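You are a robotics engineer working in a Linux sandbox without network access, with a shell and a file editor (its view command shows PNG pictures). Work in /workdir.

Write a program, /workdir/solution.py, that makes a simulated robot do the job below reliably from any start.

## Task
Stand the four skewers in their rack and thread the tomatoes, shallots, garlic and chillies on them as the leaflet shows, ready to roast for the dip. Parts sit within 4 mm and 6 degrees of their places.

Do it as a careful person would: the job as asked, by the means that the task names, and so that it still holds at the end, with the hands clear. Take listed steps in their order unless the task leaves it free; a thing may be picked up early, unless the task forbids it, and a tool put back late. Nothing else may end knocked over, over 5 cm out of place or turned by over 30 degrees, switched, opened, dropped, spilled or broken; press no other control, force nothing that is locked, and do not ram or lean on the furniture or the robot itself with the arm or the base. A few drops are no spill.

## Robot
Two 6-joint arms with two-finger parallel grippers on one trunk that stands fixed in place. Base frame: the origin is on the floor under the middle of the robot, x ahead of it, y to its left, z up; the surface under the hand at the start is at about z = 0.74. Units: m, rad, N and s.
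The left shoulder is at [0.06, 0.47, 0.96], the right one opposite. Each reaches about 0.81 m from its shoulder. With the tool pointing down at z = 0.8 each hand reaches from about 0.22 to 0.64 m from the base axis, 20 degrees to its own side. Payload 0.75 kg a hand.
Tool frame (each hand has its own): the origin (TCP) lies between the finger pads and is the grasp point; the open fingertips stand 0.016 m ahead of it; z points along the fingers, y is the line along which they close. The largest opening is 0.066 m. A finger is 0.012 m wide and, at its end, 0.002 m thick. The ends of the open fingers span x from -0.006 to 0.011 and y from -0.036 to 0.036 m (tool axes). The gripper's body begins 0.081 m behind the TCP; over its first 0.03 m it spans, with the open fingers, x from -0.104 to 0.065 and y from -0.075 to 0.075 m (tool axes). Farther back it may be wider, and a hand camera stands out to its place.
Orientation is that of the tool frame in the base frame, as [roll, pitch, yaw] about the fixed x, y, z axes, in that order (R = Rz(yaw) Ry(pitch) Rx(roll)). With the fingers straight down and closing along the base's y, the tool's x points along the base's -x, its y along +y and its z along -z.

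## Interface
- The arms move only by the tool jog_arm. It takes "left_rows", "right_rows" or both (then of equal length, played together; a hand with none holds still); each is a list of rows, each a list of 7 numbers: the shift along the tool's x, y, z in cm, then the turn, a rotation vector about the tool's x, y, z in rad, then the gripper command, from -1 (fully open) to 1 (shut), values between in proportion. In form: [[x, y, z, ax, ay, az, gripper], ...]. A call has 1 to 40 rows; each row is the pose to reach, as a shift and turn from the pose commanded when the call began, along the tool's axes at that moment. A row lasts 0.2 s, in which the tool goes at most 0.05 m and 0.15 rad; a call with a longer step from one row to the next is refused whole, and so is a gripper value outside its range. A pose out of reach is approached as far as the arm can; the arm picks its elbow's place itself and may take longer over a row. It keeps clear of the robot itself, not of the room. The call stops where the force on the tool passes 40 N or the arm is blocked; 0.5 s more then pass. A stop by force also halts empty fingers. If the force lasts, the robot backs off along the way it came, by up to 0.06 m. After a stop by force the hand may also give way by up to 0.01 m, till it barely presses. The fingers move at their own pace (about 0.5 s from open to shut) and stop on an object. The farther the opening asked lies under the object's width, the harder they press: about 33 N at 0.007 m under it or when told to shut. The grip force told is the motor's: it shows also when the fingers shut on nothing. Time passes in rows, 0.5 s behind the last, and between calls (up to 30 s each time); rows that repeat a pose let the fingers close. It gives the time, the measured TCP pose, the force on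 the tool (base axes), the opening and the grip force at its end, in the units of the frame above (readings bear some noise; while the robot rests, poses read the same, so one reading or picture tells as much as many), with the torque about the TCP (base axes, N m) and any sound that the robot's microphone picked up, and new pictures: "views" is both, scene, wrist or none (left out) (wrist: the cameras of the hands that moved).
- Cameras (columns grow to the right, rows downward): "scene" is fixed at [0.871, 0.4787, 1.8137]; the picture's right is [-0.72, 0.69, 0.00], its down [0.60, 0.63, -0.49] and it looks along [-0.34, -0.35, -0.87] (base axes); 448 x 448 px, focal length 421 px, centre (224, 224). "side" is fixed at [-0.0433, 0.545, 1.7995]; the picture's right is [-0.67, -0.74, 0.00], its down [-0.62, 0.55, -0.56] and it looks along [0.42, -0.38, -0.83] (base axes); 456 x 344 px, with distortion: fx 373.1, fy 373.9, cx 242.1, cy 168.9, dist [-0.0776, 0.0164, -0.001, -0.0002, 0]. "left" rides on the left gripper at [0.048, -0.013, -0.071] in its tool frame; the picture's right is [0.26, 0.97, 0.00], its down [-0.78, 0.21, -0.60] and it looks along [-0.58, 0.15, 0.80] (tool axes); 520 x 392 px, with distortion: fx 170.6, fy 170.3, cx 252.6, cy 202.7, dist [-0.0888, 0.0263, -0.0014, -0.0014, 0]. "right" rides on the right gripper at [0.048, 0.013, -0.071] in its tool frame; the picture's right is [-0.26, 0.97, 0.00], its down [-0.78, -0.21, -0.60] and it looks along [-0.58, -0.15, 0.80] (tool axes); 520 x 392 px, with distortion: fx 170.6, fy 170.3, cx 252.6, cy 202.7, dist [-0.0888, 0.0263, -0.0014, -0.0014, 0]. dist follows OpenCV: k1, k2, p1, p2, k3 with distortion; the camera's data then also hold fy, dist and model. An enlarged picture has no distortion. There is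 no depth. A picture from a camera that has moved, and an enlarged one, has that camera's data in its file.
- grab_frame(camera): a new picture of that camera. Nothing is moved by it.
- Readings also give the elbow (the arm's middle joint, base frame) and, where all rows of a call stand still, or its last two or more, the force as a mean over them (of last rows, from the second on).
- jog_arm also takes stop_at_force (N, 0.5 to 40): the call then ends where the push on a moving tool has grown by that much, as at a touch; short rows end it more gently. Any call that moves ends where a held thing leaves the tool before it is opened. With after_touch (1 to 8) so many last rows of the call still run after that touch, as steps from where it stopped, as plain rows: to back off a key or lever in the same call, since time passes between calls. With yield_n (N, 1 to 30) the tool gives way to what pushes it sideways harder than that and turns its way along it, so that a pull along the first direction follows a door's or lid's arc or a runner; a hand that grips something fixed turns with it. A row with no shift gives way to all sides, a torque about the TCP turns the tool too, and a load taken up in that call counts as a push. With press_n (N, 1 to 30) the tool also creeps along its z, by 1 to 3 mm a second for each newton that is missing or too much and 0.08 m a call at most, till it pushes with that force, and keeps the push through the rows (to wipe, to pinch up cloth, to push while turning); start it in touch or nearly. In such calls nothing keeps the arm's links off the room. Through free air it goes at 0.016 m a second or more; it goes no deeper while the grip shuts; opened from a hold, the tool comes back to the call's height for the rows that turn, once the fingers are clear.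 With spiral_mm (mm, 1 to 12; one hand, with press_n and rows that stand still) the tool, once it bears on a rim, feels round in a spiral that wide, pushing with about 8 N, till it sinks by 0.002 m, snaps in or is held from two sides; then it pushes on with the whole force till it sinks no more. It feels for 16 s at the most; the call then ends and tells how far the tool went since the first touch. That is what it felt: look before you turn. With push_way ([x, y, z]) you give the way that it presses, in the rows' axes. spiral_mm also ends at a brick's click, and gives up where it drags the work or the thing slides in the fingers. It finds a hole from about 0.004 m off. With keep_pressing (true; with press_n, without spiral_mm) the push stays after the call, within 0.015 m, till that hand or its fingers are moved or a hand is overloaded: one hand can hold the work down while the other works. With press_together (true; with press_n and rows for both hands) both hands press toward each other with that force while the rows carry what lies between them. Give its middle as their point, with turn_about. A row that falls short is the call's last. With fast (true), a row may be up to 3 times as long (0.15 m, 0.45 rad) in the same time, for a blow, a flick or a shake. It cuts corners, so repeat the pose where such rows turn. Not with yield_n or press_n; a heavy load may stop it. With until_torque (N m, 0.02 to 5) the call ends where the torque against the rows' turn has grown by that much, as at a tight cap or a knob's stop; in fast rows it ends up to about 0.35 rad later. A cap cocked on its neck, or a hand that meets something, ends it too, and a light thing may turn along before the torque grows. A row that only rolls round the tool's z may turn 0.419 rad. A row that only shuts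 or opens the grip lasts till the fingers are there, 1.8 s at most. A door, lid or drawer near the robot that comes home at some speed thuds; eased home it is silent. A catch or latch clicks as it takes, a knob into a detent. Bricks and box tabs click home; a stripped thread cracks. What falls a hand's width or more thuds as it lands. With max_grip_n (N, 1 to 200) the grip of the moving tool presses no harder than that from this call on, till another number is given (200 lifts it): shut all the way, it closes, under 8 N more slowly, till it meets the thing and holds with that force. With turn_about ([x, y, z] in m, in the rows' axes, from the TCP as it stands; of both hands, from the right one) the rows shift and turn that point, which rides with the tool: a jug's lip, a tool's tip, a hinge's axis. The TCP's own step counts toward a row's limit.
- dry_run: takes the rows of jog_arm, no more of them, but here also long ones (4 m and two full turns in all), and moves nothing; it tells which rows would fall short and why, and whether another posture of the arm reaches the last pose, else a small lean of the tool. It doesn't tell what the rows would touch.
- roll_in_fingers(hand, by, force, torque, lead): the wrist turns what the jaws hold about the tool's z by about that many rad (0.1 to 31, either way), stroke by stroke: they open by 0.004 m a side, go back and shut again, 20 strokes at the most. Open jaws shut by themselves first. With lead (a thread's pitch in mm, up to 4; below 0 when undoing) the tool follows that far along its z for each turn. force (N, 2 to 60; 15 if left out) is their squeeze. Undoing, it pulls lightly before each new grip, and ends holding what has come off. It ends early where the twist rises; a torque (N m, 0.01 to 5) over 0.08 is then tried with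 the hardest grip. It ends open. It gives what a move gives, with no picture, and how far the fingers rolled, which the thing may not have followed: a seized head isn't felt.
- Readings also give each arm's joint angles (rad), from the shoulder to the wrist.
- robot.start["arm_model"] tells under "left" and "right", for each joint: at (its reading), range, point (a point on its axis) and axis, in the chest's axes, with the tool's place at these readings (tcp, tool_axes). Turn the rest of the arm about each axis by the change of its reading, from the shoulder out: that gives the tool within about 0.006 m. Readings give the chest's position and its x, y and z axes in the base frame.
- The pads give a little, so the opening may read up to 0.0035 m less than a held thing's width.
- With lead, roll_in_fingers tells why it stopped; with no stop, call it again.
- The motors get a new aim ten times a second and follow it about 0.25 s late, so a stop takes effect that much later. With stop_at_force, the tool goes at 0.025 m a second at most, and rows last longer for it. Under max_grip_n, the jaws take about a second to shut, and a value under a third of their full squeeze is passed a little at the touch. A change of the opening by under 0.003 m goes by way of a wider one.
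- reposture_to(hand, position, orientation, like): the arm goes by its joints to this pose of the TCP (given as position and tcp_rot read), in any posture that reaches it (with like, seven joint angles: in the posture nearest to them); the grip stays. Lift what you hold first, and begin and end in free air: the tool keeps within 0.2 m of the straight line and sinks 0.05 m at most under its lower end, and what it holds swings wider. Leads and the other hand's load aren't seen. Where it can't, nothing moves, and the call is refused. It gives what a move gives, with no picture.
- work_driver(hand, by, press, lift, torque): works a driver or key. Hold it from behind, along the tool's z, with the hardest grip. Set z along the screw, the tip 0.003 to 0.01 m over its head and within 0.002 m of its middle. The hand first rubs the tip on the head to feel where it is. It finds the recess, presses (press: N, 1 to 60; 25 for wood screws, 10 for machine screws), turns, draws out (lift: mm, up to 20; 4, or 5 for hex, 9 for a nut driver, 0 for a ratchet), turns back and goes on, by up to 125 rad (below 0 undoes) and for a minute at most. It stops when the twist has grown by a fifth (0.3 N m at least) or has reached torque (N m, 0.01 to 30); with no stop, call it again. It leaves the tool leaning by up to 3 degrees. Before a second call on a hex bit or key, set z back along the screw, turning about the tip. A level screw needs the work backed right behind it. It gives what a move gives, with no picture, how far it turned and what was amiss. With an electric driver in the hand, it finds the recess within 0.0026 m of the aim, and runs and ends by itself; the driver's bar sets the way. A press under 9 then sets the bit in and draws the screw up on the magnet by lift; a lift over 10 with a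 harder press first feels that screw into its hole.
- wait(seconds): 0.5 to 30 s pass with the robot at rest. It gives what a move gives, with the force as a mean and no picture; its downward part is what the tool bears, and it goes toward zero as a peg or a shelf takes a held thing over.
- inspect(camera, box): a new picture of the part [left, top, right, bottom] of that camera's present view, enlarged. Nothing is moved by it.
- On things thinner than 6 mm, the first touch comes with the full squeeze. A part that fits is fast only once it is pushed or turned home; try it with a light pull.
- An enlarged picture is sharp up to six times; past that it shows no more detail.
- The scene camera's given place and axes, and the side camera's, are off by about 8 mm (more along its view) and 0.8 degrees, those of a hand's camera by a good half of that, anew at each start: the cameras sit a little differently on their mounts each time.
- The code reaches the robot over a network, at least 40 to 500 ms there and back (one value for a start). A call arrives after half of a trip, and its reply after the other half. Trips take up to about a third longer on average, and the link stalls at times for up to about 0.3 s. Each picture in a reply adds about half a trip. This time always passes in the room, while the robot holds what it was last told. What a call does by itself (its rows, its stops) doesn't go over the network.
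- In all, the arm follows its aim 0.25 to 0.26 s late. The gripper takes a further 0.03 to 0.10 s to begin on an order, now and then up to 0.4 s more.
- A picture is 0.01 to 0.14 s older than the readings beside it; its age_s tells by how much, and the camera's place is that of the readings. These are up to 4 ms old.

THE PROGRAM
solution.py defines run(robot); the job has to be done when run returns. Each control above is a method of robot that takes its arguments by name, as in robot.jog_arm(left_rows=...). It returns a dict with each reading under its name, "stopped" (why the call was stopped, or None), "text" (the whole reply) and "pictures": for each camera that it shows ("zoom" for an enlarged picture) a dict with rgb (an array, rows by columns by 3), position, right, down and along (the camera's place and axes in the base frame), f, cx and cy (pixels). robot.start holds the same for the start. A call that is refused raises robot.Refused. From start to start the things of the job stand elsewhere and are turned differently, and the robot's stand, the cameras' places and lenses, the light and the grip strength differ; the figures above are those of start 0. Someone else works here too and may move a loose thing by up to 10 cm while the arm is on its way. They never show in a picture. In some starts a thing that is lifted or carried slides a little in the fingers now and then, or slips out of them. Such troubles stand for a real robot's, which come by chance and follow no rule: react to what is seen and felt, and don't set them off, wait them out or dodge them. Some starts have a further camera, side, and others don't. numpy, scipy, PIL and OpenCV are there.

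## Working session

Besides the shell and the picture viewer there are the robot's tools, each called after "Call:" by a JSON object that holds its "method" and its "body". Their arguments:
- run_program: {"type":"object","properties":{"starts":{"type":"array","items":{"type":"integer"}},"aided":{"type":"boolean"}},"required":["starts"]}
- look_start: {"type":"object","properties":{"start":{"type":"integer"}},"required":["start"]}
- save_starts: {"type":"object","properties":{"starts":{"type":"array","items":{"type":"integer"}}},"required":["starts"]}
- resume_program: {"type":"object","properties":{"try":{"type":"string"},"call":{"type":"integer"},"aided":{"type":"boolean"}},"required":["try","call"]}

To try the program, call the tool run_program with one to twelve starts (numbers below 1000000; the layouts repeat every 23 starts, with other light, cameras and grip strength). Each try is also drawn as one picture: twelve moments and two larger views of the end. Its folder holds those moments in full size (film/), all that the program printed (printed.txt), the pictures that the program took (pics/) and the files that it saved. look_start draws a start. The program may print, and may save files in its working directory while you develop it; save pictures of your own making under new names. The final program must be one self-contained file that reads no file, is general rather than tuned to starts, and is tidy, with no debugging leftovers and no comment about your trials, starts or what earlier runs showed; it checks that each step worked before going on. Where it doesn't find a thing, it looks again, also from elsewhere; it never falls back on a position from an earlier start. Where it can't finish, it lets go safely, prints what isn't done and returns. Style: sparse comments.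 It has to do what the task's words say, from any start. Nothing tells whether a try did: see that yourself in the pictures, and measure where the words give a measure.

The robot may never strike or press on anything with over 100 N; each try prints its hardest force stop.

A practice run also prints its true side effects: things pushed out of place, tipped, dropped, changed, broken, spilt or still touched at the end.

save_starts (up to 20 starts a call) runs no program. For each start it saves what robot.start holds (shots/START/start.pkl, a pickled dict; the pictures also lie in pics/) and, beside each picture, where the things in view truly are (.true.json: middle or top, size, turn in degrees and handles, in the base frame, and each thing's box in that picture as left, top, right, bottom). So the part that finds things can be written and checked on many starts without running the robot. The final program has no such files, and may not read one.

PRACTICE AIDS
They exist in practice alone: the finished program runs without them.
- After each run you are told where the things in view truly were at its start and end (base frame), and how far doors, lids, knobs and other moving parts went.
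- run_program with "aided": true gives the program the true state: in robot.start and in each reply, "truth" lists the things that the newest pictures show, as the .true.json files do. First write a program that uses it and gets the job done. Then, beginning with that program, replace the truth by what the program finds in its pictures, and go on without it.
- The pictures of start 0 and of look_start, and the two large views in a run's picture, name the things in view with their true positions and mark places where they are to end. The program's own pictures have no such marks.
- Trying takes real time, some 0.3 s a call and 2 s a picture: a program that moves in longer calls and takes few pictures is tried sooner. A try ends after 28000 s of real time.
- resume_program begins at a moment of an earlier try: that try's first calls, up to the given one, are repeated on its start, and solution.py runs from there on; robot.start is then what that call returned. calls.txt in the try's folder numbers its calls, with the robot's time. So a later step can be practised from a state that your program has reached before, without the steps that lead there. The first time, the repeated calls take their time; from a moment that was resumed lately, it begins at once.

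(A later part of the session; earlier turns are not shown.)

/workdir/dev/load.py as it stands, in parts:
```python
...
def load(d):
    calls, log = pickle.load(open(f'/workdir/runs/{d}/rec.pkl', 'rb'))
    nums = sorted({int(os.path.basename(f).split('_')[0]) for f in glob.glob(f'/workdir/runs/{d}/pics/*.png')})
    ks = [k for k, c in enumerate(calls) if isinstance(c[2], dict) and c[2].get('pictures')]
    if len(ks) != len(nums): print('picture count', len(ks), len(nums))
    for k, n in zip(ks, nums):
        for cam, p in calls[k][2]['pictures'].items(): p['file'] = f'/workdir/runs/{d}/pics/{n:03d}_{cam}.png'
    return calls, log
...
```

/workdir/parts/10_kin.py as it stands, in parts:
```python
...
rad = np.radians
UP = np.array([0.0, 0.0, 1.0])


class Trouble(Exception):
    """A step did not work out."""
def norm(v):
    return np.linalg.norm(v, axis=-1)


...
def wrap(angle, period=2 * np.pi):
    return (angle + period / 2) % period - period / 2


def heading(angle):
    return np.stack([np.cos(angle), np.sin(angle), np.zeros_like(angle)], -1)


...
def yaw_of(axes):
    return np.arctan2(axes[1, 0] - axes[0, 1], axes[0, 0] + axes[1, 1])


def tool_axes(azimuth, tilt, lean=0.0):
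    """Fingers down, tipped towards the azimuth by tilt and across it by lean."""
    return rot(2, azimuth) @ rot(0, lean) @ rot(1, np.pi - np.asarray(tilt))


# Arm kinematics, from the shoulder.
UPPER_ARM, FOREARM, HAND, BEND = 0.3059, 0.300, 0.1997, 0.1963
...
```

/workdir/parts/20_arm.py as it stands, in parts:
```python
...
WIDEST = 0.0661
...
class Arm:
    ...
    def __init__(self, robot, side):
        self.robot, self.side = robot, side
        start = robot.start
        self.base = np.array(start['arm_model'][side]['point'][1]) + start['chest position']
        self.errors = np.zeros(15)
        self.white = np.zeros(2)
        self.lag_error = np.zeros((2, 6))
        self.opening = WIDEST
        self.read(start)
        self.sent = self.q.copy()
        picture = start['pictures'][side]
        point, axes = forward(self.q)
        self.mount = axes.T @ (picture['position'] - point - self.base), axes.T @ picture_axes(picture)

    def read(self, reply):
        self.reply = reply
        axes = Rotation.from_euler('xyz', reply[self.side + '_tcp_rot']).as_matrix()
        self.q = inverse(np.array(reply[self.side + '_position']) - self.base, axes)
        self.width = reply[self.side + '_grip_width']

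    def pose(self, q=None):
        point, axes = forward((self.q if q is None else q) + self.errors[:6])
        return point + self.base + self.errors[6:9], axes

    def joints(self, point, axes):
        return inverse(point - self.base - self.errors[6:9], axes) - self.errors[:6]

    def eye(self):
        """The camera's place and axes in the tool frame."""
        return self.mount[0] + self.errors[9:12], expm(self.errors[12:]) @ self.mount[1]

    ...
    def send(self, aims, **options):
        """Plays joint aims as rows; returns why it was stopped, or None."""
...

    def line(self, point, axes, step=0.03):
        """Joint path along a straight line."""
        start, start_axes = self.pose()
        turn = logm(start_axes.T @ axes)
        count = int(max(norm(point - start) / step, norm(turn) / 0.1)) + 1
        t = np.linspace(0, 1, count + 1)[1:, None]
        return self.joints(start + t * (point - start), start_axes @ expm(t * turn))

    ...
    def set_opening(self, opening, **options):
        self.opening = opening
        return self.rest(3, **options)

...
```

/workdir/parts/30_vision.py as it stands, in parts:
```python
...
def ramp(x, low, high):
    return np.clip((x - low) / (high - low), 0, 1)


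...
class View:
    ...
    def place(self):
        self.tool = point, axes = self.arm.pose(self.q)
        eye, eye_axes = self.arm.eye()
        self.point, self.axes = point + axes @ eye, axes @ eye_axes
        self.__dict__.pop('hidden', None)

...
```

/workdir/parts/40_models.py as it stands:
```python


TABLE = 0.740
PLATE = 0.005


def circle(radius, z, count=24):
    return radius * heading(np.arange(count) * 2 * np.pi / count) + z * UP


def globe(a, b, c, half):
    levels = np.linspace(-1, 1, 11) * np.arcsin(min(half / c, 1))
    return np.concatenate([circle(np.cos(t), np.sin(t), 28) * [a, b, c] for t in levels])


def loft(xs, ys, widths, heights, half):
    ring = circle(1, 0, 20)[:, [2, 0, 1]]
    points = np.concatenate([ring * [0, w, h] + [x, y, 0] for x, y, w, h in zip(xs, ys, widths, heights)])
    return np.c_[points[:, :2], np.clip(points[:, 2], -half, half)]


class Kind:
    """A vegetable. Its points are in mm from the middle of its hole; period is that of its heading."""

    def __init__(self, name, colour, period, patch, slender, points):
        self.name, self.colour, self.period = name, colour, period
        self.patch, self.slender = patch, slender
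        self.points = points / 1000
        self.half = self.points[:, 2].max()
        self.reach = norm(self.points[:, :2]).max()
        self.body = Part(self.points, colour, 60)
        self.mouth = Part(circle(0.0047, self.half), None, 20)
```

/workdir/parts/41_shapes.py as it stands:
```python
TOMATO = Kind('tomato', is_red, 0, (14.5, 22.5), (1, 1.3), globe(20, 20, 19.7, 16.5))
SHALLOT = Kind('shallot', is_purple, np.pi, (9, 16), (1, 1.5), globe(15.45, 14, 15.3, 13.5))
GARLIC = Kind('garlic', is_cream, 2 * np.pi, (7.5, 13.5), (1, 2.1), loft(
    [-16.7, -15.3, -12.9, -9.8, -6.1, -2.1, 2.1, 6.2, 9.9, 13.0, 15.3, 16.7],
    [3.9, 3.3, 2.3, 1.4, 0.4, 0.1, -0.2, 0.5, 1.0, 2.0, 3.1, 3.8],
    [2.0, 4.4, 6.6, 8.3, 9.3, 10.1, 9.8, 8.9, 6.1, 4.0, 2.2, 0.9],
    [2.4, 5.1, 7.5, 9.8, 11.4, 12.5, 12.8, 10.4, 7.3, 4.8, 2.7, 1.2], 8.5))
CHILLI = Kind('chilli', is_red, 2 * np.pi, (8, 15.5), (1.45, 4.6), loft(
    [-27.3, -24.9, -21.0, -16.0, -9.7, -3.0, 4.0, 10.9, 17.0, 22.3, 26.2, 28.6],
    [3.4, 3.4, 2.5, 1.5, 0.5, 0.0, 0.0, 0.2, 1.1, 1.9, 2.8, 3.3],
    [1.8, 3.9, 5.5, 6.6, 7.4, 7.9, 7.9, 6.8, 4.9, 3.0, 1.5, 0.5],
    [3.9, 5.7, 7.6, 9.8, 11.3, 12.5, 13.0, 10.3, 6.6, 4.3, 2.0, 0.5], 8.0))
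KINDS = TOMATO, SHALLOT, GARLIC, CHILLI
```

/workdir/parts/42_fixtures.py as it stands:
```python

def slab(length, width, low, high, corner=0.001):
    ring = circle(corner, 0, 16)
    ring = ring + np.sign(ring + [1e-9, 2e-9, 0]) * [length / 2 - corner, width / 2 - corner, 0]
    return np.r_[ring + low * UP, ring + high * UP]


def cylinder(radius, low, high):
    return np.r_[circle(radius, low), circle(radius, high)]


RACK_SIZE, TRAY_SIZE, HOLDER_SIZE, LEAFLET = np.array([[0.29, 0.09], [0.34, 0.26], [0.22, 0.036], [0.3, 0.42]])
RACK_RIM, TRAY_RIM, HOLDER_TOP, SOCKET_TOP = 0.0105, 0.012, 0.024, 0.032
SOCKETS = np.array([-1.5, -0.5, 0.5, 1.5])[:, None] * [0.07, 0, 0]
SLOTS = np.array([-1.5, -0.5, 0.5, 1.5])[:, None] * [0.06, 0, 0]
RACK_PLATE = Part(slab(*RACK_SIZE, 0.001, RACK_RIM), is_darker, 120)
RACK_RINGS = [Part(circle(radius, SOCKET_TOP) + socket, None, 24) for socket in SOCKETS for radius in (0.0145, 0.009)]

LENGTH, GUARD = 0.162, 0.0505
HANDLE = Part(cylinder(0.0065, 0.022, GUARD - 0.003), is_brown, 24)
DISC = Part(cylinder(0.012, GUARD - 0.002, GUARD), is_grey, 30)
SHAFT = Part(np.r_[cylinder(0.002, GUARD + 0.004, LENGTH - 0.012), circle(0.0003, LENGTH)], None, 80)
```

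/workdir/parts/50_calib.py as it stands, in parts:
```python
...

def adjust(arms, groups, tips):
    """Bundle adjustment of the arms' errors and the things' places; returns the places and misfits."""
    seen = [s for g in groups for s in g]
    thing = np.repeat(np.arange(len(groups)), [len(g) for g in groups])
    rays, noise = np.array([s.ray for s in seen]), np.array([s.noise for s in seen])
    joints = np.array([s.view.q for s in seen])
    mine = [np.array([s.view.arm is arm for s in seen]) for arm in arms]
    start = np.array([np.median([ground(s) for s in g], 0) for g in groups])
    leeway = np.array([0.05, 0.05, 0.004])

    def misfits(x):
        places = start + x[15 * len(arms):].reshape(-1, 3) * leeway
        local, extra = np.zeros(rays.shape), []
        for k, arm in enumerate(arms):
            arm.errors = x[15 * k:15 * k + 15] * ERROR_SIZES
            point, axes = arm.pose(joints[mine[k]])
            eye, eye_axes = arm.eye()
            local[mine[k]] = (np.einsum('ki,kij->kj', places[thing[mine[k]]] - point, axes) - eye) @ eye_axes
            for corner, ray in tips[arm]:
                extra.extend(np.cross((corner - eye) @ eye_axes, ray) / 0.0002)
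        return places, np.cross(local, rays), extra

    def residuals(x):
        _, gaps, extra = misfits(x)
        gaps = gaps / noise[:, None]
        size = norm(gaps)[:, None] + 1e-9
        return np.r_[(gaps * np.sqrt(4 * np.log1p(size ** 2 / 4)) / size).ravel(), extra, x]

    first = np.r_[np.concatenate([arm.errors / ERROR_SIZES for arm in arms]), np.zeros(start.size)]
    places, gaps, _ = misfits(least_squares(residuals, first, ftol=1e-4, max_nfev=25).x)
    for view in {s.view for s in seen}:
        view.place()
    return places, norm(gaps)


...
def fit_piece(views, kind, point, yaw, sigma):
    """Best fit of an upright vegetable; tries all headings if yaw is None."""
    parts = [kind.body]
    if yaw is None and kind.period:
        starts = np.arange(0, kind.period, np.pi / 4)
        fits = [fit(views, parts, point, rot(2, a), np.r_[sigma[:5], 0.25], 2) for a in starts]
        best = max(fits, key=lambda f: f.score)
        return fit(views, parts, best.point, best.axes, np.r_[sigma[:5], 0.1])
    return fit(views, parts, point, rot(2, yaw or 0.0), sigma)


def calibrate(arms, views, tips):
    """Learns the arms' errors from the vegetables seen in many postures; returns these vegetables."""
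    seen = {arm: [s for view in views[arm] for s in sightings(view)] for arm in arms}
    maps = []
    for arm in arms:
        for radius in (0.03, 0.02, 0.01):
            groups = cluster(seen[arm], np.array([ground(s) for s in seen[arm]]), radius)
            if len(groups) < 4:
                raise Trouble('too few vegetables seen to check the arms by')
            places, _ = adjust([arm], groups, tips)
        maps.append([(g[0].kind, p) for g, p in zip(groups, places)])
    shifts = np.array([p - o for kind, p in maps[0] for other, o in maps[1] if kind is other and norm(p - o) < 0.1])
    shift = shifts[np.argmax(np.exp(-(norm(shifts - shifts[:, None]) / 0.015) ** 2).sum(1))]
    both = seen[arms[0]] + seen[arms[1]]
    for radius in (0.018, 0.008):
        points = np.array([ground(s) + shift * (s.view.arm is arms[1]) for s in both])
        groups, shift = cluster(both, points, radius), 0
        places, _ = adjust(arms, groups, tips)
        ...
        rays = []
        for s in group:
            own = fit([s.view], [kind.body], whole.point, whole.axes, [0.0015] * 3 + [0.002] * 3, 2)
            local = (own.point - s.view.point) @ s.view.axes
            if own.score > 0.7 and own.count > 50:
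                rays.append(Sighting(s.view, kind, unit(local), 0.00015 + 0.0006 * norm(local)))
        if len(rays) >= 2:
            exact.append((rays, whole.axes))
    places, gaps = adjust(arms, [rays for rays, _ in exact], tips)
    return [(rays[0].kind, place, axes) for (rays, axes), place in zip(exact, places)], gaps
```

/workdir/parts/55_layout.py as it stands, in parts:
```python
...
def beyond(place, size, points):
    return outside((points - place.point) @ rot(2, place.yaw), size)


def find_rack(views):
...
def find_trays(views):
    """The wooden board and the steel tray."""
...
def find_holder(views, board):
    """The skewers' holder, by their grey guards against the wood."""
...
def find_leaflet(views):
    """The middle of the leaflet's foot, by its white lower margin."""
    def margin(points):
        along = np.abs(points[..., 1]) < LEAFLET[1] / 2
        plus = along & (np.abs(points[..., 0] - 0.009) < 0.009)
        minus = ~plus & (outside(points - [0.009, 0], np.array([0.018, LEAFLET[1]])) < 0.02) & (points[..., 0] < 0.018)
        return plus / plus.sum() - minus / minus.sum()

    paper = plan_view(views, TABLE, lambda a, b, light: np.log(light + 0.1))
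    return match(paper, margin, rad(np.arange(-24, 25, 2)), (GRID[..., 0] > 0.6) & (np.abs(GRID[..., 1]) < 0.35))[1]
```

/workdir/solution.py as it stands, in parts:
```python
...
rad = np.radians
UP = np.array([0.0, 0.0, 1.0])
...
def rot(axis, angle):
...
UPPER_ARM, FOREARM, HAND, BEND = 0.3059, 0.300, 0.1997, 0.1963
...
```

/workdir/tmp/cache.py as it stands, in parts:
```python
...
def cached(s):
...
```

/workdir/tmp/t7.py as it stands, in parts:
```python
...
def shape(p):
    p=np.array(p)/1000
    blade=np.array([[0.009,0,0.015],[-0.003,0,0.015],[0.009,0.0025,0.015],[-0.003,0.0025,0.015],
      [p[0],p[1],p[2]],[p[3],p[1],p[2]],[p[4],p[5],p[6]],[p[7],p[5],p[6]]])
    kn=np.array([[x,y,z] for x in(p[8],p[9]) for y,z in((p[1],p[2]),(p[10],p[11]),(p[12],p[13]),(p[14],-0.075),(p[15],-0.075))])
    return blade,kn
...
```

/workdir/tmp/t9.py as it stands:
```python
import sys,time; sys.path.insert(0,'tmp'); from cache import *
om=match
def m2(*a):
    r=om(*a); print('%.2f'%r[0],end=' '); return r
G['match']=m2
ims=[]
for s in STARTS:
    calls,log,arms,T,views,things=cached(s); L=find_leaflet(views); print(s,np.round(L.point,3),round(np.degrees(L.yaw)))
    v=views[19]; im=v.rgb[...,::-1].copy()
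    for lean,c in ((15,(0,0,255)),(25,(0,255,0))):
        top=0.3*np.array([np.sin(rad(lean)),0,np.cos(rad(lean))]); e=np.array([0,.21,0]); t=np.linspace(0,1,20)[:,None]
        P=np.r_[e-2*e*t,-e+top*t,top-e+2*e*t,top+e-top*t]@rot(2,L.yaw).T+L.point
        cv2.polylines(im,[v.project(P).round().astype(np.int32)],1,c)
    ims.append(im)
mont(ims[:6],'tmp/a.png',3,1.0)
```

View /workdir/tmp/a.png

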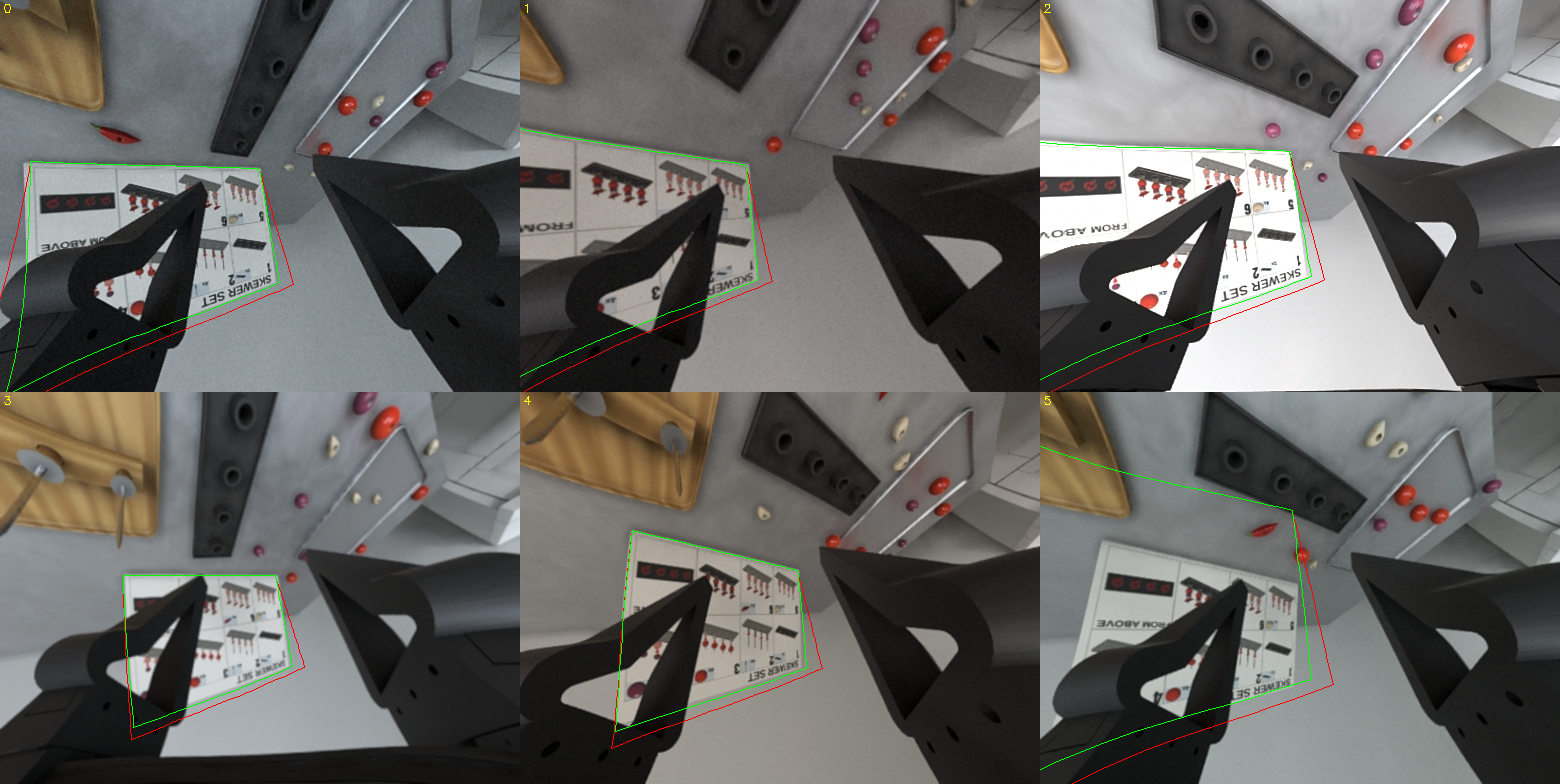

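```bash
cd /workdir && sed -i 's/paper = plan_view(views, TABLE, lambda a, b, light: np.log(light + 0.1))/paper = plan_view(views, TABLE, lambda a, b, light: np.log(np.maximum(light, 0.95)))/' parts/55_layout.py && python tmp/t9.py
python - <<'EOF'
s=open('/workdir/parts/40_models.py').read()
a=s.index('class Kind')
s=s[:a]+'''def slab(length, width, low, high, corner=0.001):
    ring = circle(corner, 0, 16)
    ring = ring + np.sign(ring + [1e-9, 2e-9, 0]) * [length / 2 - corner, width / 2 - corner, 0]
    return np.r_[ring + low * UP, ring + high * UP]


def cylinder(radius, low, high):
    return np.r_[circle(radius, low), circle(radius, high)]


def lattice(*ranges):
    return np.stack(np.meshgrid(*ranges, indexing='ij'), -1).reshape(-1, len(ranges))


class Kind:
    """A vegetable, in mm from the middle of its hole. Its heading repeats after period;
    patch and slender bound its look from afar; beads (x, y, z, radius) stand for its bulk."""

    def __init__(self, name, colour, period, patch, slender, points, beads):
        self.name, self.colour, self.period = name, colour, period
        self.patch, self.slender = patch, slender
        self.points, self.beads = points / 1000, np.array(beads) / 1000
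        self.half = self.points[:, 2].max()
        self.reach = norm(self.points[:, :2]).max()
        self.parts = [Part(self.points, colour, 60), Part(circle(0.0047, self.half), None, 20)]
        self.squeeze = 10
'''
open('/workdir/parts/40_models.py','w').write(s)
s=open('/workdir/parts/41_shapes.py').read()
s=s.replace("globe(20, 20, 19.7, 16.5))","globe(20, 20, 19.7, 16.5), [[0, 0, 0, 20]])")
s=s.replace("globe(15.45, 14, 15.3, 13.5))","globe(15.45, 14, 15.3, 13.5), [[0, 0, 0, 15.5]])")
s=s.replace("2.7, 1.2], 8.5))","2.7, 1.2], 8.5),\n    [[0, 0, 0, 10], [-8, 1, 0, 9], [7, 1, 0, 7.5], [13, 2.5, 0, 4]])")
s=s.replace("2.0, 0.5], 8.0))","2.0, 0.5], 8.0),\n    [[0, 0, 0, 8], [-8, 0.5, 0, 8], [8, 0, 0, 7.5], [-16, 1.5, 0, 7], [16, 1, 0, 5.5], [-23, 3, 0, 5.5],\n     [24, 2.5, 0, 4], [-31, 4.5, 0, 4], [-37, 7, 0, 3]])")
open('/workdir/parts/41_shapes.py','w').write(s)
s=open('/workdir/parts/42_fixtures.py').read()
s='\n'+s[s.index('RACK_SIZE, TRAY'):s.index('LENGTH, GUARD')]+'''
class Skewer:
    """The kind of the skewers, from the end of the handle."""
    name, period, squeeze, half, reach = 'skewer', 0, 200, 0.0, 0.012
    length, guard, grip = 0.162, 0.0505, 0.078
    points = cylinder(0.002, guard, length)
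    beads = np.array([[0, 0, z, 0.0065] for z in (0.006, 0.018, 0.03)] + [[0, 0, 0.047, 0.012]]
                     + [[0, 0, z, 0.003] for z in np.linspace(0.063, 0.159, 13)])
    parts = [Part(cylinder(0.0065, 0, guard - 0.003), is_brown, 40),
             Part(cylinder(0.012, guard - 0.002, guard), is_grey, 30),
             Part(np.r_[cylinder(0.002, guard + 0.004, length - 0.012), circle(0.0003, length)], None, 80)]


SKEWER = Skewer()
'''
open('/workdir/parts/42_fixtures.py','w').write(s)
s=open('/workdir/parts/50_calib.py').read()
s=s.replace("    parts = [kind.body]\n","    parts = kind.parts[:1]\n").replace("[kind.body]","kind.parts[:1]")
s=s.replace('''def adjust(arms, groups, tips):
    """Bundle adjustment of the arms' errors and the things' places; returns the places and misfits."""''','''def adjust(arms, groups, tips, heights=None):
    """Bundle adjustment of the arms' errors and the things' places; returns the places."""''')
s=s.replace('''    leeway = np.array([0.05, 0.05, 0.004])
''','''    leeway = np.tile([0.05, 0.05, 0.004], (len(groups), 1))
    for k, height in enumerate(heights or []):
        if height:
            start[k, 2], leeway[k, 2] = height, 0.0005
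''')
s=s.replace("    places, gaps, _ = misfits(least_squares(residuals, first, ftol=1e-4, max_nfev=25).x)","    places = misfits(least_squares(residuals, first, ftol=1e-4, max_nfev=25).x)[0]")
s=s.replace("    return places, norm(gaps)\n","    return places\n").replace("places, _ = adjust","places = adjust")
s=s.replace('''"""Learns the arms' errors from the vegetables seen in many postures; returns these vegetables."""''','''"""Learns the arms' errors from the vegetables seen in many postures; returns their sightings and axes."""''')
s=s[:s.index("    places, gaps = adjust(arms, [rays")]+"    return [rays for rays, _ in exact], [axes for _, axes in exact]\n"
open('/workdir/parts/50_calib.py','w').write(s)
EOF
cat > parts/60_scene.py <<'EOF'


Pose = namedtuple('Pose', 'point axes')


def carry(frame, pose):
    """A pose given in a frame, in that frame's parent."""
    return Pose(frame[0] + (frame[1] @ pose[0][..., None])[..., 0], frame[1] @ pose[1])


def invert(pose):
    back = np.swapaxes(pose[1], -1, -2)
    return Pose(-(back @ pose[0][..., None])[..., 0], back)


def moved(beads, pose):
    return np.c_[pose[0] + beads[:, :3] @ pose[1].T, beads[:, 3:]]


def upright(place):
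    return Pose(place[0], rot(2, place[1]))


def rim(size, top, radius=0.004):
    x, y = size / 2 - radius
    xs, ys = (np.linspace(-k, k, int(k / 0.005)) for k in (x, y))
    return np.r_[lattice(xs, [-y, y], [top - radius], [radius]), lattice([-x, x], ys, [top - radius], [radius])]


RACK_BEADS = np.r_[rim(RACK_SIZE, RACK_RIM), lattice(SOCKETS[:, 0], [0], [0.012, 0.022], [0.015])]
TRAY_BEADS = rim(TRAY_SIZE, TRAY_RIM)
HOLDER_BEADS = np.r_[rim(HOLDER_SIZE, HOLDER_TOP, 0.006), rim(HOLDER_SIZE, HOLDER_TOP - 0.01, 0.006)]
LEAFLET_BEADS = moved(lattice([0.012], np.linspace(-0.205, 0.205, 17), np.linspace(0, 0.29, 12), [0.015]),
                      (np.zeros(3), rot(1, rad(25))))


class Thing:
    def __init__(self, kind, point, axes):
        self.kind, self.pose = kind, Pose(point, axes)
        self.socket = None

    @property
    def point(self):
        return self.pose.point

    def body(self):
        return self.point + self.kind.points @ self.pose.axes.T


class Scene:
    """What is known to lie where."""

    def __init__(self, views):
        self.rack = find_rack(views)
        self.board, self.tray = find_trays(views)
        self.holder = find_holder(views, self.board)
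        self.leaflet = find_leaflet(views)
        self.things = [Thing(SKEWER, slot + PLATE * UP, np.eye(3)) for slot in moved(SLOTS, upright(self.holder))]
        corners = slab(*TRAY_SIZE, 0, 0)
        self.front = min(moved(corners, upright(tray))[:, 0].min() for tray in (self.board, self.tray))

    def over_trays(self, points):
        return np.minimum(beyond(self.board, TRAY_SIZE, points), beyond(self.tray, TRAY_SIZE, points))

    def floor(self, points):
        return TABLE + PLATE * (self.over_trays(points) < 0)

    def resting_height(self, kind, point):
        """The height of a vegetable's middle, unless it may lie on a rim."""
        gap = self.over_trays(point)
        clear = gap > 0.012 or gap < -0.022
        return self.floor(point) + kind.half if clear else None

    def sockets(self):
        return moved(SOCKETS, upright(self.rack)) * [1, 1, 0] + (TABLE + SEAT) * UP

    def stack(self, socket):
        return sorted((t for t in self.things if t.socket == socket), key=lambda t: t.point[2])

    def obstacles(self, ignore=(), rack=True):
        fixed = [(TRAY_BEADS, self.board), (TRAY_BEADS, self.tray), (HOLDER_BEADS, self.holder),
                 (LEAFLET_BEADS, self.leaflet)] + [(RACK_BEADS, self.rack)] * rack
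        return np.concatenate([moved(beads, upright(place)) for beads, place in fixed]
                              + [moved(t.kind.beads, t.pose) for t in self.things if t not in ignore])


def box(xs, ys, zs):
    return lattice(xs, ys, zs) / 1000


def faces(points):
    return np.unique(ConvexHull(points).equations.round(6), axis=0).astype(np.float32)


PALM = [box((-30, 30), (-75, 75), (-125, -81)), box((-104, 0), (-24, 24), (-140, -83)),
        box((30, 67), (-36, 36), (-115, -62)), box((-48, 48), (-48, 48), (-235, -110))]
PALM_FACES = [faces(piece) for piece in PALM]
FINGER_FACES = [faces(BLADE + [0, 0, 0.001]), faces(KNUCKLE)]


def clearance(arm, pose, opening, beads, load=None):
    """Least gap between the beads and the hand, its forearm and its load, for each of many poses."""
    points, axes = pose
    opening = np.broadcast_to(opening, len(points))
    gaps = np.empty(len(points))
    q = arm.joints(points, axes)
    for k in range(0, len(points), 200):
        p, a = points[k:k + 200], axes[k:k + 200]
        wrist = p - HAND * a[..., 2]
        back = -(rot(2, q[k:k + 200, 0]) @ rot(1, q[k:k + 200, 1] + q[k:k + 200, 2]))[..., 2]
        low = (p[:, None] + np.concatenate(PALM) @ a.transpose(0, 2, 1))[..., 2].min(-1) - TABLE - PLATE
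        i, j = np.nonzero(norm(beads[:, :3] - p[:, None]) < 0.08 + 2 * np.clip(beads[:, 2] - p[:, 2:] + 0.04, 0, 0.15))
        local = np.einsum('ki,kij->kj', beads[j, :3] - p[i], a[i]).astype(np.float32)
        side = np.c_[local[:, 0], np.abs(local[:, 1]) - opening[k + i] / 2, local[:, 2]]
        gap = np.min([(side @ f[:, :3].T + f[:, 3]).max(-1, initial=-1) for f in FINGER_FACES]
                     + [(local @ f[:, :3].T + f[:, 3]).max(-1, initial=-1) for f in PALM_FACES], 0)
        offset = beads[j, :3] - wrist[i]
        along = np.clip((offset * back[i]).sum(-1), 0, FOREARM)
        gap = np.minimum(gap, norm(offset - along[:, None] * back[i]) - 0.04)
        if load is not None:
            gap = np.minimum(gap, (norm(local[:, None] - load[:, :3]) - load[:, 3]).min(-1, initial=1))
        np.minimum.at(low, i, gap - beads[j, 3])
        gaps[k:k + 200] = low
    return gaps
EOF
sed -i 's/^RACK_RIM, TRAY_RIM, HOLDER_TOP, SOCKET_TOP = .*/RACK_RIM, TRAY_RIM, HOLDER_TOP, SOCKET_TOP, SEAT = 0.0105, 0.012, 0.024, 0.032, 0.005/' parts/42_fixtures.py; cat parts/42_fixtures.py
```

```text
0.35 0 [ 0.726 -0.032  0.74 ] 6
0.30 2 [ 0.726 -0.071  0.74 ] -4
0.32 3 [ 0.705 -0.071  0.74 ] 10
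0.31 5 [0.777 0.076 0.74 ] 2
0.30 8 [0.714 0.082 0.74 ] -6
0.30 12 [0.753 0.01  0.74 ] -8
0.29 14 [ 0.714 -0.071  0.74 ] -2
0.31 18 [0.711 0.25  0.74 ] -4

RACK_SIZE, TRAY_SIZE, HOLDER_SIZE, LEAFLET = np.array([[0.29, 0.09], [0.34, 0.26], [0.22, 0.036], [0.3, 0.42]])
RACK_RIM, TRAY_RIM, HOLDER_TOP, SOCKET_TOP, SEAT = 0.0105, 0.012, 0.024, 0.032, 0.005
SOCKETS = np.array([-1.5, -0.5, 0.5, 1.5])[:, None] * [0.07, 0, 0]
SLOTS = np.array([-1.5, -0.5, 0.5, 1.5])[:, None] * [0.06, 0, 0]
RACK_PLATE = Part(slab(*RACK_SIZE, 0.001, RACK_RIM), is_darker, 120)
RACK_RINGS = [Part(circle(radius, SOCKET_TOP) + socket, None, 24) for socket in SOCKETS for radius in (0.0145, 0.009)]


class Skewer:
    """The kind of the skewers, from the end of the handle."""
    name, period, squeeze, half, reach = 'skewer', 0, 200, 0.0, 0.012
    length, guard, grip = 0.162, 0.0505, 0.078
    points = cylinder(0.002, guard, length)
    beads = np.array([[0, 0, z, 0.0065] for z in (0.006, 0.018, 0.03)] + [[0, 0, 0.047, 0.012]]
                     + [[0, 0, z, 0.003] for z in np.linspace(0.063, 0.159, 13)])
    parts = [Part(cylinder(0.0065, 0, guard - 0.003), is_brown, 40),
             Part(cylinder(0.012, guard - 0.002, guard), is_grey, 30),
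             Part(np.r_[cylinder(0.002, guard + 0.004, length - 0.012), circle(0.0003, length)], None, 80)]


SKEWER = Skewer()
```

```bash
cd /workdir && python - <<'EOF'
s=open('parts/40_models.py').read()
s=s.replace('''    patch and slender bound its look from afar; beads (x, y, z, radius) stand for its bulk."""

    def __init__(self, name, colour, period, patch, slender, points, beads):
        self.name, self.colour, self.period = name, colour, period
''','''    patch and slender bound its look from afar; slant is how far askew it may be gripped;
    beads (x, y, z, radius) stand for its bulk."""
    squeeze, grip = 12, 0.0

    def __init__(self, name, colour, period, patch, slender, slant, points, beads):
        self.name, self.colour, self.period, self.slant = name, colour, period, rad(slant)
''').replace("        self.squeeze = 10\n","")
open('parts/40_models.py','w').write(s)
s=open('parts/41_shapes.py').read()
s=s.replace("(1, 1.3), globe","(1, 1.3), np.inf, globe").replace("(1, 1.5), globe","(1, 1.5), 120, globe").replace("(1, 2.1), loft","(1, 2.1), 20, loft").replace("(1.45, 4.6), loft","(1.45, 4.6), 12, loft")
open('parts/41_shapes.py','w').write(s)
s=open('parts/42_fixtures.py').read()
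s=s.replace("name, period, squeeze, half, reach = 'skewer', 0, 200, 0.0, 0.012","name, period, slant, squeeze, half, reach = 'skewer', 0, np.inf, 200, 0.012, 0.012")
open('parts/42_fixtures.py','w').write(s)
s=open('parts/20_arm.py').read()
s=s.replace("        self.opening = WIDEST\n","        self.opening = WIDEST\n        self.load = self.hold = None\n")
s=s.replace('''        return point + self.base + self.errors[6:9], axes
''','''        return Pose(point + self.base + self.errors[6:9], axes)
''')
s=s.replace('''        self.opening = opening
        return self.rest(3, **options)''','''        self.opening = opening
        return self.send([self.sent] * (3 if opening else 6), **options)''')
s=s.replace('''    def line(self, point, axes, step=0.03):
        """Joint path along a straight line."""
        start, start_axes = self.pose()''','''    def line(self, point, axes, step=0.03, start=None):
        """Joint path along a straight line."""
        start, start_axes = start or self.pose()''')
open('parts/20_arm.py','w').write(s)
s=open('parts/60_scene.py').read()
a=s.index('Pose = namedtuple'); b=s.index('def moved')
frames=s[a:b]; s=s[:a]+s[b:]
open('parts/60_scene.py','w').write(s)
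s=open('parts/10_kin.py').read()
frames=frames.replace("Pose = namedtuple('Pose', 'point axes')\n\n\n","")
s=s.replace("UP = np.array([0.0, 0.0, 1.0])\n","UP = np.array([0.0, 0.0, 1.0])\nPose = namedtuple('Pose', 'point axes')\n")
s=s.replace("# Arm kinematics",frames+'''def lifted(pose, height):
    return Pose(pose[0] + np.asarray(height)[..., None] * UP, pose[1])


# Arm kinematics''')
open('parts/10_kin.py','w').write(s)
EOF
cat > parts/70_plan.py <<'EOF'


AZIMUTHS, TILTS = rad(np.arange(0, 360, 10)), rad([-12, 0, 10, 20, 28, 35, 42, 50])
AZIMUTH, TILT = lattice(AZIMUTHS, TILTS).T
HOVER, CHILLI_HEADING = 0.045, rad(70)
Grips = namedtuple('Grips', 'pose width cost')
Goal = namedtuple('Goal', 'point yaw lift skewer')


def grips_of(kind):
    """Tool poses in a thing's own frame, the width that each grips and how poor a grip it is."""
    axes = tool_axes(AZIMUTH, TILT)
    depth = min(kind.half - 0.0025, 0.009) / (np.cos(TILT) + np.abs(np.sin(TILT)))
    pad = np.c_[0.003 + np.sign(TILT) * np.maximum(0.006 - depth, 0), 0 * depth, 0.016 - depth]
    point = kind.grip * UP - (axes @ pad[..., None])[..., 0]
    along, across = kind.points @ heading(AZIMUTH).T, kind.points @ heading(AZIMUTH + np.pi / 2).T
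    width = 2 * (np.abs(across) * (np.abs(along) < 0.013)).max(0)
    askew = np.abs(wrap(AZIMUTH, np.pi)) / kind.slant
    cost = np.where(askew < 4.6, np.minimum(askew ** 2, 4 + askew), np.inf) + 0.6 * (TILT / rad(40)) ** 2
    return Grips(Pose(point, axes), width, cost)


def pick_from(pose, index):
    return Pose(pose[0][index], pose[1][index])


def effort(arm, pose, lift, opening, beads):
    """How hard it is to come down to each of these tool poses from that much higher."""
    spare = np.minimum(arm.spare(*pose), arm.spare(*lifted(pose, lift)))
    cost = np.where(spare > 0.2, 3 * ramp(spare, 1, 0.2) ** 2, np.inf)
    near = np.flatnonzero(spare > 0.2)
    pose, opening = pick_from(pose, near), np.broadcast_to(opening, len(spare))[near]
    gap = np.min([clearance(arm, lifted(pose, height), opening, beads) + 0.1 * height
                  for height in np.linspace(0, np.max(lift), int(np.max(lift) / 0.04) + 1)], 0)
    cost[near] += 2 * (np.maximum(0.012 - gap, 0) / 0.012) ** 2 + 15 * ramp(gap, 0.002, -0.002)
    return cost


def pick_effort(scene, arm, thing):
    """The effort of each grip on a thing where it is, and the opening to come down with."""
    grips = grips_of(thing.kind)
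    beads = scene.obstacles([thing] + (scene.stack(thing.socket) if thing.socket is not None else []))
    pose = carry(thing.pose, grips.pose)
    margins = np.array([0.018, 0.008])
    costs = [effort(arm, pose, HOVER, grips.width + margin, beads) + 0.008 / margin for margin in margins]
    return np.min(costs, 0) + grips.cost, grips.width + margins[np.argmin(costs, 0)]


def goal_yaws(kind, goal):
    return AZIMUTHS if not kind.period else goal.yaw + np.arange(0, 6, kind.period)


def shortfall(goal, pose):
    """How far above its goal a vegetable has to be let go for the skewer's tip to clear the palm."""
    if goal.skewer is None:
        return np.zeros(pose.point.shape[:-1])
    tip = goal.skewer.point + SKEWER.length * UP
    return np.maximum(((pose.point - tip) * pose.axes[..., 2]).sum(-1) - 0.074, 0) / -pose.axes[..., 2, 2]


def goal_effort(scene, arm, thing, goal, pose, width):
    beads = scene.obstacles([thing] + (scene.stack(goal.skewer.socket) if goal.skewer else []))
    short = shortfall(goal, pose)
    return effort(arm, lifted(pose, short), goal.lift - short, width + 0.012, beads) + 50 * short


def put_effort(scene, arm, thing, goal):
    """The effort of bringing a thing to its goal with each grip."""
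    grips = grips_of(thing.kind)
    pose = carry(Pose(goal.point, rot(2, goal.yaw)), grips.pose)
    cost = goal_effort(scene, arm, thing, goal, pose, grips.width).reshape(len(AZIMUTHS), -1)
    turns = np.round((goal_yaws(thing.kind, goal) - goal.yaw) / AZIMUTHS[1]).astype(int)
    return np.min([np.roll(cost, -turn, 0) for turn in turns], 0).ravel()


class Stops:
    """Free places to lay a vegetable down on its way, and the effort of each grip at each heading there."""

    def __init__(self, scene, arms, thing, keep_off=()):
        kind, grips = thing.kind, grips_of(thing.kind)
        beads = scene.obstacles([thing])
        points = lattice(np.arange(scene.front + 0.02, 0.6, 0.02), np.arange(-0.3, 0.45, 0.02), [0.0])
        room = (norm(points[:, None, :2] - beads[:, :2]) - beads[:, 3]).min(-1) - kind.reach
        for place in [scene.rack, *keep_off]:
            room = np.minimum(room, beyond(place, RACK_SIZE, points) - kind.reach - 0.01)
        far = np.max([norm((points - arm.base)[:, :2]) for arm in arms], 0)
        chosen = []
        for k in np.argsort(far - np.minimum(room, 0.04)):
            if room[k] > 0.012 and len(chosen) < 24 and all(norm(points[k] - p) > 0.035 for p in chosen):
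                chosen.append(points[k])
        if not chosen:
            raise Trouble('no free place to lay a %s down' % kind.name)
        self.points = np.array(chosen)
        self.points[:, 2] = scene.floor(self.points) + kind.half
        self.costs = {}
        for arm in arms:
            cost = np.array([effort(arm, Pose(point + grips.pose.point, grips.pose.axes), HOVER,
                                    grips.width.min() + 0.02, beads) for point in self.points])
            cost = cost.reshape(len(chosen), len(AZIMUTHS), -1)
            turned = np.stack([np.roll(cost, -turn, 1) for turn in range(len(AZIMUTHS))], 1)
            self.costs[arm] = turned.reshape(len(chosen), len(AZIMUTHS), -1)


def onward(scene, arms, thing, goal, stops):
    """For each stop and heading, the effort of taking the thing up again and to its goal."""
    extra = grips_of(thing.kind).cost
    if goal is None:
        return np.minimum((stops.costs[arms[0]] + extra).min(-1), 5)
    return np.min([(stops.costs[arm] + extra + put_effort(scene, arm, thing, goal)).min(-1) for arm in arms], 0)


def choose_grip(scene, arms, thing, goal, keep_off=()):
    """The arm, grip and opening to take a thing with, and whether it goes straight to its goal."""
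    picks = {arm: pick_effort(scene, arm, thing) for arm in arms}
    options = []
    if goal:
        options = [(picks[arm][0] + put_effort(scene, arm, thing, goal), arm, True) for arm in arms]
    if thing.kind is not SKEWER and min([cost.min() for cost, _, _ in options] + [9]) > 5:
        stops = Stops(scene, arms, thing, keep_off)
        rest = onward(scene, arms, thing, goal, stops)[..., None]
        for arm in arms:
            there = (stops.costs[arm] + rest).min((0, 1)).reshape(len(AZIMUTHS), -1)
            options.append((picks[arm][0] + there.ravel() + 4, arm, False))
    cost, arm, direct = min(options, key=lambda option: option[0].min())
    if not np.isfinite(cost.min()):
        raise Trouble('no way to bring a %s to its place' % thing.kind.name)
    return arm, cost.argmin(), picks[arm][1][cost.argmin()], direct, cost.min()


def choose_stop(scene, arms, arm, goal, keep_off=()):
    """Where to lay down what the arm holds."""
    thing = arm.load
    stops = Stops(scene, arms, thing, keep_off)
    rest = onward(scene, arms, thing, goal, stops)
    places = Pose(np.repeat(stops.points, len(AZIMUTHS), 0), np.tile(rot(2, AZIMUTHS), (len(stops.points), 1, 1)))
    cost = effort(arm, carry(places, invert(arm.hold)), HOVER, arm.width + 0.016, scene.obstacles([thing]))
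    best = np.argmin(cost + np.minimum(rest, 100).ravel())
    if not np.isfinite(cost[best]):
        raise Trouble('no place in reach to lay a %s down' % thing.kind.name)
    return Goal(places.point[best], yaw_of(places.axes[best]), HOVER, None)


def rack_efforts(arms, points, yaws):
    """How awkward the sockets of racks at these places are for threading (left) and for skewers (right)."""
    sockets = points[:, None] * [1, 1, 0] + SOCKETS[:, :1] * heading(yaws)[:, None]
    left, right = arms
    outward = np.arctan2(*(sockets - right.base)[..., 1::-1].transpose(2, 0, 1))
    along = wrap(yaws + CHILLI_HEADING + rad(45), np.pi)[:, None] - rad(45) + 0 * outward
    total = 0
    for arm, azimuth, tilts, heights in ((left, along, (0, 10, 20, 28, 35), (0.87, 0.945)),
                                         (right, outward, (20, 28, 35, 42, 50), (0.825, 0.875))):
        costs = []
        for tilt in tilts:
            axes = tool_axes(azimuth, rad(tilt))
            spare = np.min([arm.spare(sockets + z * UP, axes) for z in heights], 0)
            costs.append(4 * ramp(spare, 1.3, 0.6) + 20 * (spare < 0.6) + 1.5 * ((tilt - tilts[0]) / 30) ** 2)
        total = total + np.min(costs, 0).sum(-1)
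    return total


def between(first, second, shares):
    turn = wrap(second.yaw - first.yaw, np.pi)
    return [Place(first.point + t * (second.point - first.point), first.yaw + t * turn) for t in shares]


def choose_rack_place(scene, arms):
    """Where the rack should stand for both arms to reach it well, and what lies in its way there."""
    rack = scene.rack
    x, y, turn = np.r_[[[*rack.point[:2], 0]], lattice(
        np.arange(0.34, 0.58, 0.015), np.arange(-0.08, 0.26, 0.015), rad(np.arange(-70, 71, 7)))].T
    points, yaws = np.c_[x, y, 0 * x + TABLE], rack.yaw + turn
    edge = rim(RACK_SIZE, 0, 0)[::3, :3]
    outline = points[:, None] + edge @ rot(2, -yaws)
    free = (scene.over_trays(outline).min(-1) > 0.012) & (outline[..., 0].min(-1) > scene.front - 0.015)
    free[0] = True
    points, yaws, turn = points[free], yaws[free], turn[free]
    cost = rack_efforts(arms, points, yaws) + 8 * norm(points - rack.point) + 1.2 * np.abs(turn) + 3
    cost[0] -= 3
    loose = [t for t in scene.things if t.socket is None and t.kind is not SKEWER]
    beads = np.concatenate([moved(t.kind.beads, t.pose) for t in loose] + [np.zeros((0, 4))])
    owners = np.repeat(np.arange(len(loose)), [len(t.kind.beads) for t in loose])
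    start_gap = min(scene.over_trays(moved(edge, upright(rack))).min(), 0.01)
    best = cost[0], rack, []
    for k in np.argsort(cost)[:600]:
        if k == 0 or cost[k] > best[0]:
            continue
        way = between(rack, Place(points[k], yaws[k]), np.linspace(0.1, 1, 10))
        if min(scene.over_trays(moved(edge, upright(place))).min() for place in way) >= start_gap - 0.002:
            gaps = np.min([beyond(place, RACK_SIZE, beads[:, :3]) for place in way], 0) - beads[:, 3]
            blocking = [loose[i] for i in np.unique(owners[gaps < 0.012])]
            if cost[k] + 1.5 * len(blocking) < best[0]:
                best = cost[k] + 1.5 * len(blocking), way[-1], blocking
    return best


def choose_rack_grip(scene, arms, target):
    """A grip on a socket that takes the rack to the target, or some of the way."""
    axes = np.tile(tool_axes(AZIMUTH, TILT), (len(SOCKETS), 1, 1))
    sockets = np.repeat(SOCKETS, len(TILT), 0)
    grips = Pose(sockets + (SOCKET_TOP - 0.008) * UP - axes @ [0.003, 0, 0.008], axes)
    poor = np.tile(1.5 * (TILT / rad(40)) ** 2, len(SOCKETS)) + 15 * np.abs(sockets[:, 0])
    beads = scene.obstacles(rack=False)
    options = []
    for arm in arms:
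        cost = poor + effort(arm, carry(upright(scene.rack), grips), HOVER, 0.05, beads)
        for share in (0.25, 0.5, 0.75, 1):
            place = between(scene.rack, target, [share])[0]
            there = effort(arm, carry(upright(place), grips), HOVER, 0.05, beads)
            cost = cost + np.where(there < 10, 0.4 * there, np.inf)
            options.append((cost.min() + 12 * (1 - share), arm, pick_from(grips, cost.argmin()), place))
    cost, arm, grip, place = min(options, key=lambda option: option[0])
    if not np.isfinite(cost):
        raise Trouble('no way to draw the rack nearer')
    return arm, grip, place
EOF
cat > tmp/t10.py <<'EOF'
import sys,time; sys.path.insert(0,'tmp'); from cache import *
from numpy import degrees as deg
for s in STARTS:
    calls,log,arms,T,views,things=cached(s); A=list(arms.values()); sc=Scene(views)
    sc.things+=[Thing(k,p,rot(2,yaw_of(ax))) for k,p,ax in things]
    t0=time.time(); c,tg,blk=choose_rack_place(sc,A)
    print(s,'rack',np.round(sc.rack.point[:2],2),round(deg(sc.rack.yaw)),'->',np.round(tg.point[:2],2),round(deg(tg.yaw)),'c %.1f'%c,'eff %.1f'%rack_efforts(A,tg.point[None],np.array([tg.yaw]))[0],[t.kind.name for t in blk],'%.1fs'%(time.time()-t0),end=' ')
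    way=between(sc.rack,tg,np.linspace(0,1,8))
    for t in blk:
        arm,g,op,direct,c=choose_grip(sc,A,t,None,way); arm.load=t; arm.hold=invert(pick_from(grips_of(t.kind).pose,g)); arm.width=grips_of(t.kind).width[g]
        st=choose_stop(sc,A,arm,None,way); t.pose=Pose(st.point,rot(2,st.yaw)); print('clr',arm.side[0],round(deg(TILT[g])),'%.1f'%c,end=' ')
    while tg is not sc.rack:
        arm,g,pl=choose_rack_grip(sc,A,tg); print('drag',arm.side[0],np.round(g.point[0],2),round(deg(np.arccos(-g.axes[2,2]))),end=' '); sc.rack=pl
        if norm(pl.point-tg.point)<1e-4: break
    print(); out=[]
    so=sc.sockets(); order=np.argsort(-norm(so-A[1].base)); sk=[t for t in sc.things if t.kind is SKEWER]; sk.sort(key=lambda t:-t.point[1])
    for i,t in zip(order,sk):
        arm,g,op,direct,c=choose_grip(sc,A,t,Goal(so[i],0,HOVER,None)); t.socket=i; t.pose=Pose(so[i],np.eye(3)); out.append('%s%d:%.0f'%(arm.side[0],round(deg(TILT[g])),c))
    z=so[0,2]+SKEWER.guard
    for kind in KINDS:
        out.append('| '+kind.name[0])
        for i,t in zip(order,[t for t in sc.things if t.kind is kind]):
            skw=sc.stack(i)[0]; goal=Goal(so[i]*[1,1,0]+(z+kind.half)*UP,sc.rack.yaw+rad(70),so[0,2]+SKEWER.length+0.012-z,skw)
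            for n in range(3):
                try: arm,g,op,direct,c=choose_grip(sc,A,t,goal)
                except Trouble as e: out.append('FAIL%s'%np.round(t.point,2)); break
                out.append('%s%d:%.0f%s'%(arm.side[0],round(deg(TILT[g])),c,'' if direct else '>'))
                if direct: break
                arm.load=t; arm.hold=invert(pick_from(grips_of(t.kind).pose,g)); arm.width=grips_of(t.kind).width[g]
                st=choose_stop(sc,A,arm,goal); t.pose=Pose(st.point,rot(2,st.yaw))
            t.socket=i; t.pose=Pose(goal.point,rot(2,goal.yaw))
        z+=2*kind.half
    print('   ',' '.join(out),'%.0fs'%(time.time()-t0))
EOF
time python tmp/t10.py 2>&1 | tail -40
```

```text
Traceback (most recent call last):
  File "/workdir/tmp/t10.py", line 4, in <module>
    calls,log,arms,T,views,things=cached(s); A=list(arms.values()); sc=Scene(views)
                                                                       ~~~~~^^^^^^^
  File "/workdir/parts/60_scene.py", line 43, in __init__
    self.holder = find_holder(views, self.board)
                  ~~~~~~~~~~~^^^^^^^^^^^^^^^^^^^
  File "/workdir/parts/55_layout.py", line 84, in find_holder
    grey = plan_view(views, TABLE + PLATE + GUARD, lambda a, b, light: is_grey(a, b, light) * ramp(light, 0.4, 0.6))
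                                            ^^^^^
NameError: name 'GUARD' is not defined
real	0m4.576s
user	0m4.904s
sys	0m0.280s
```

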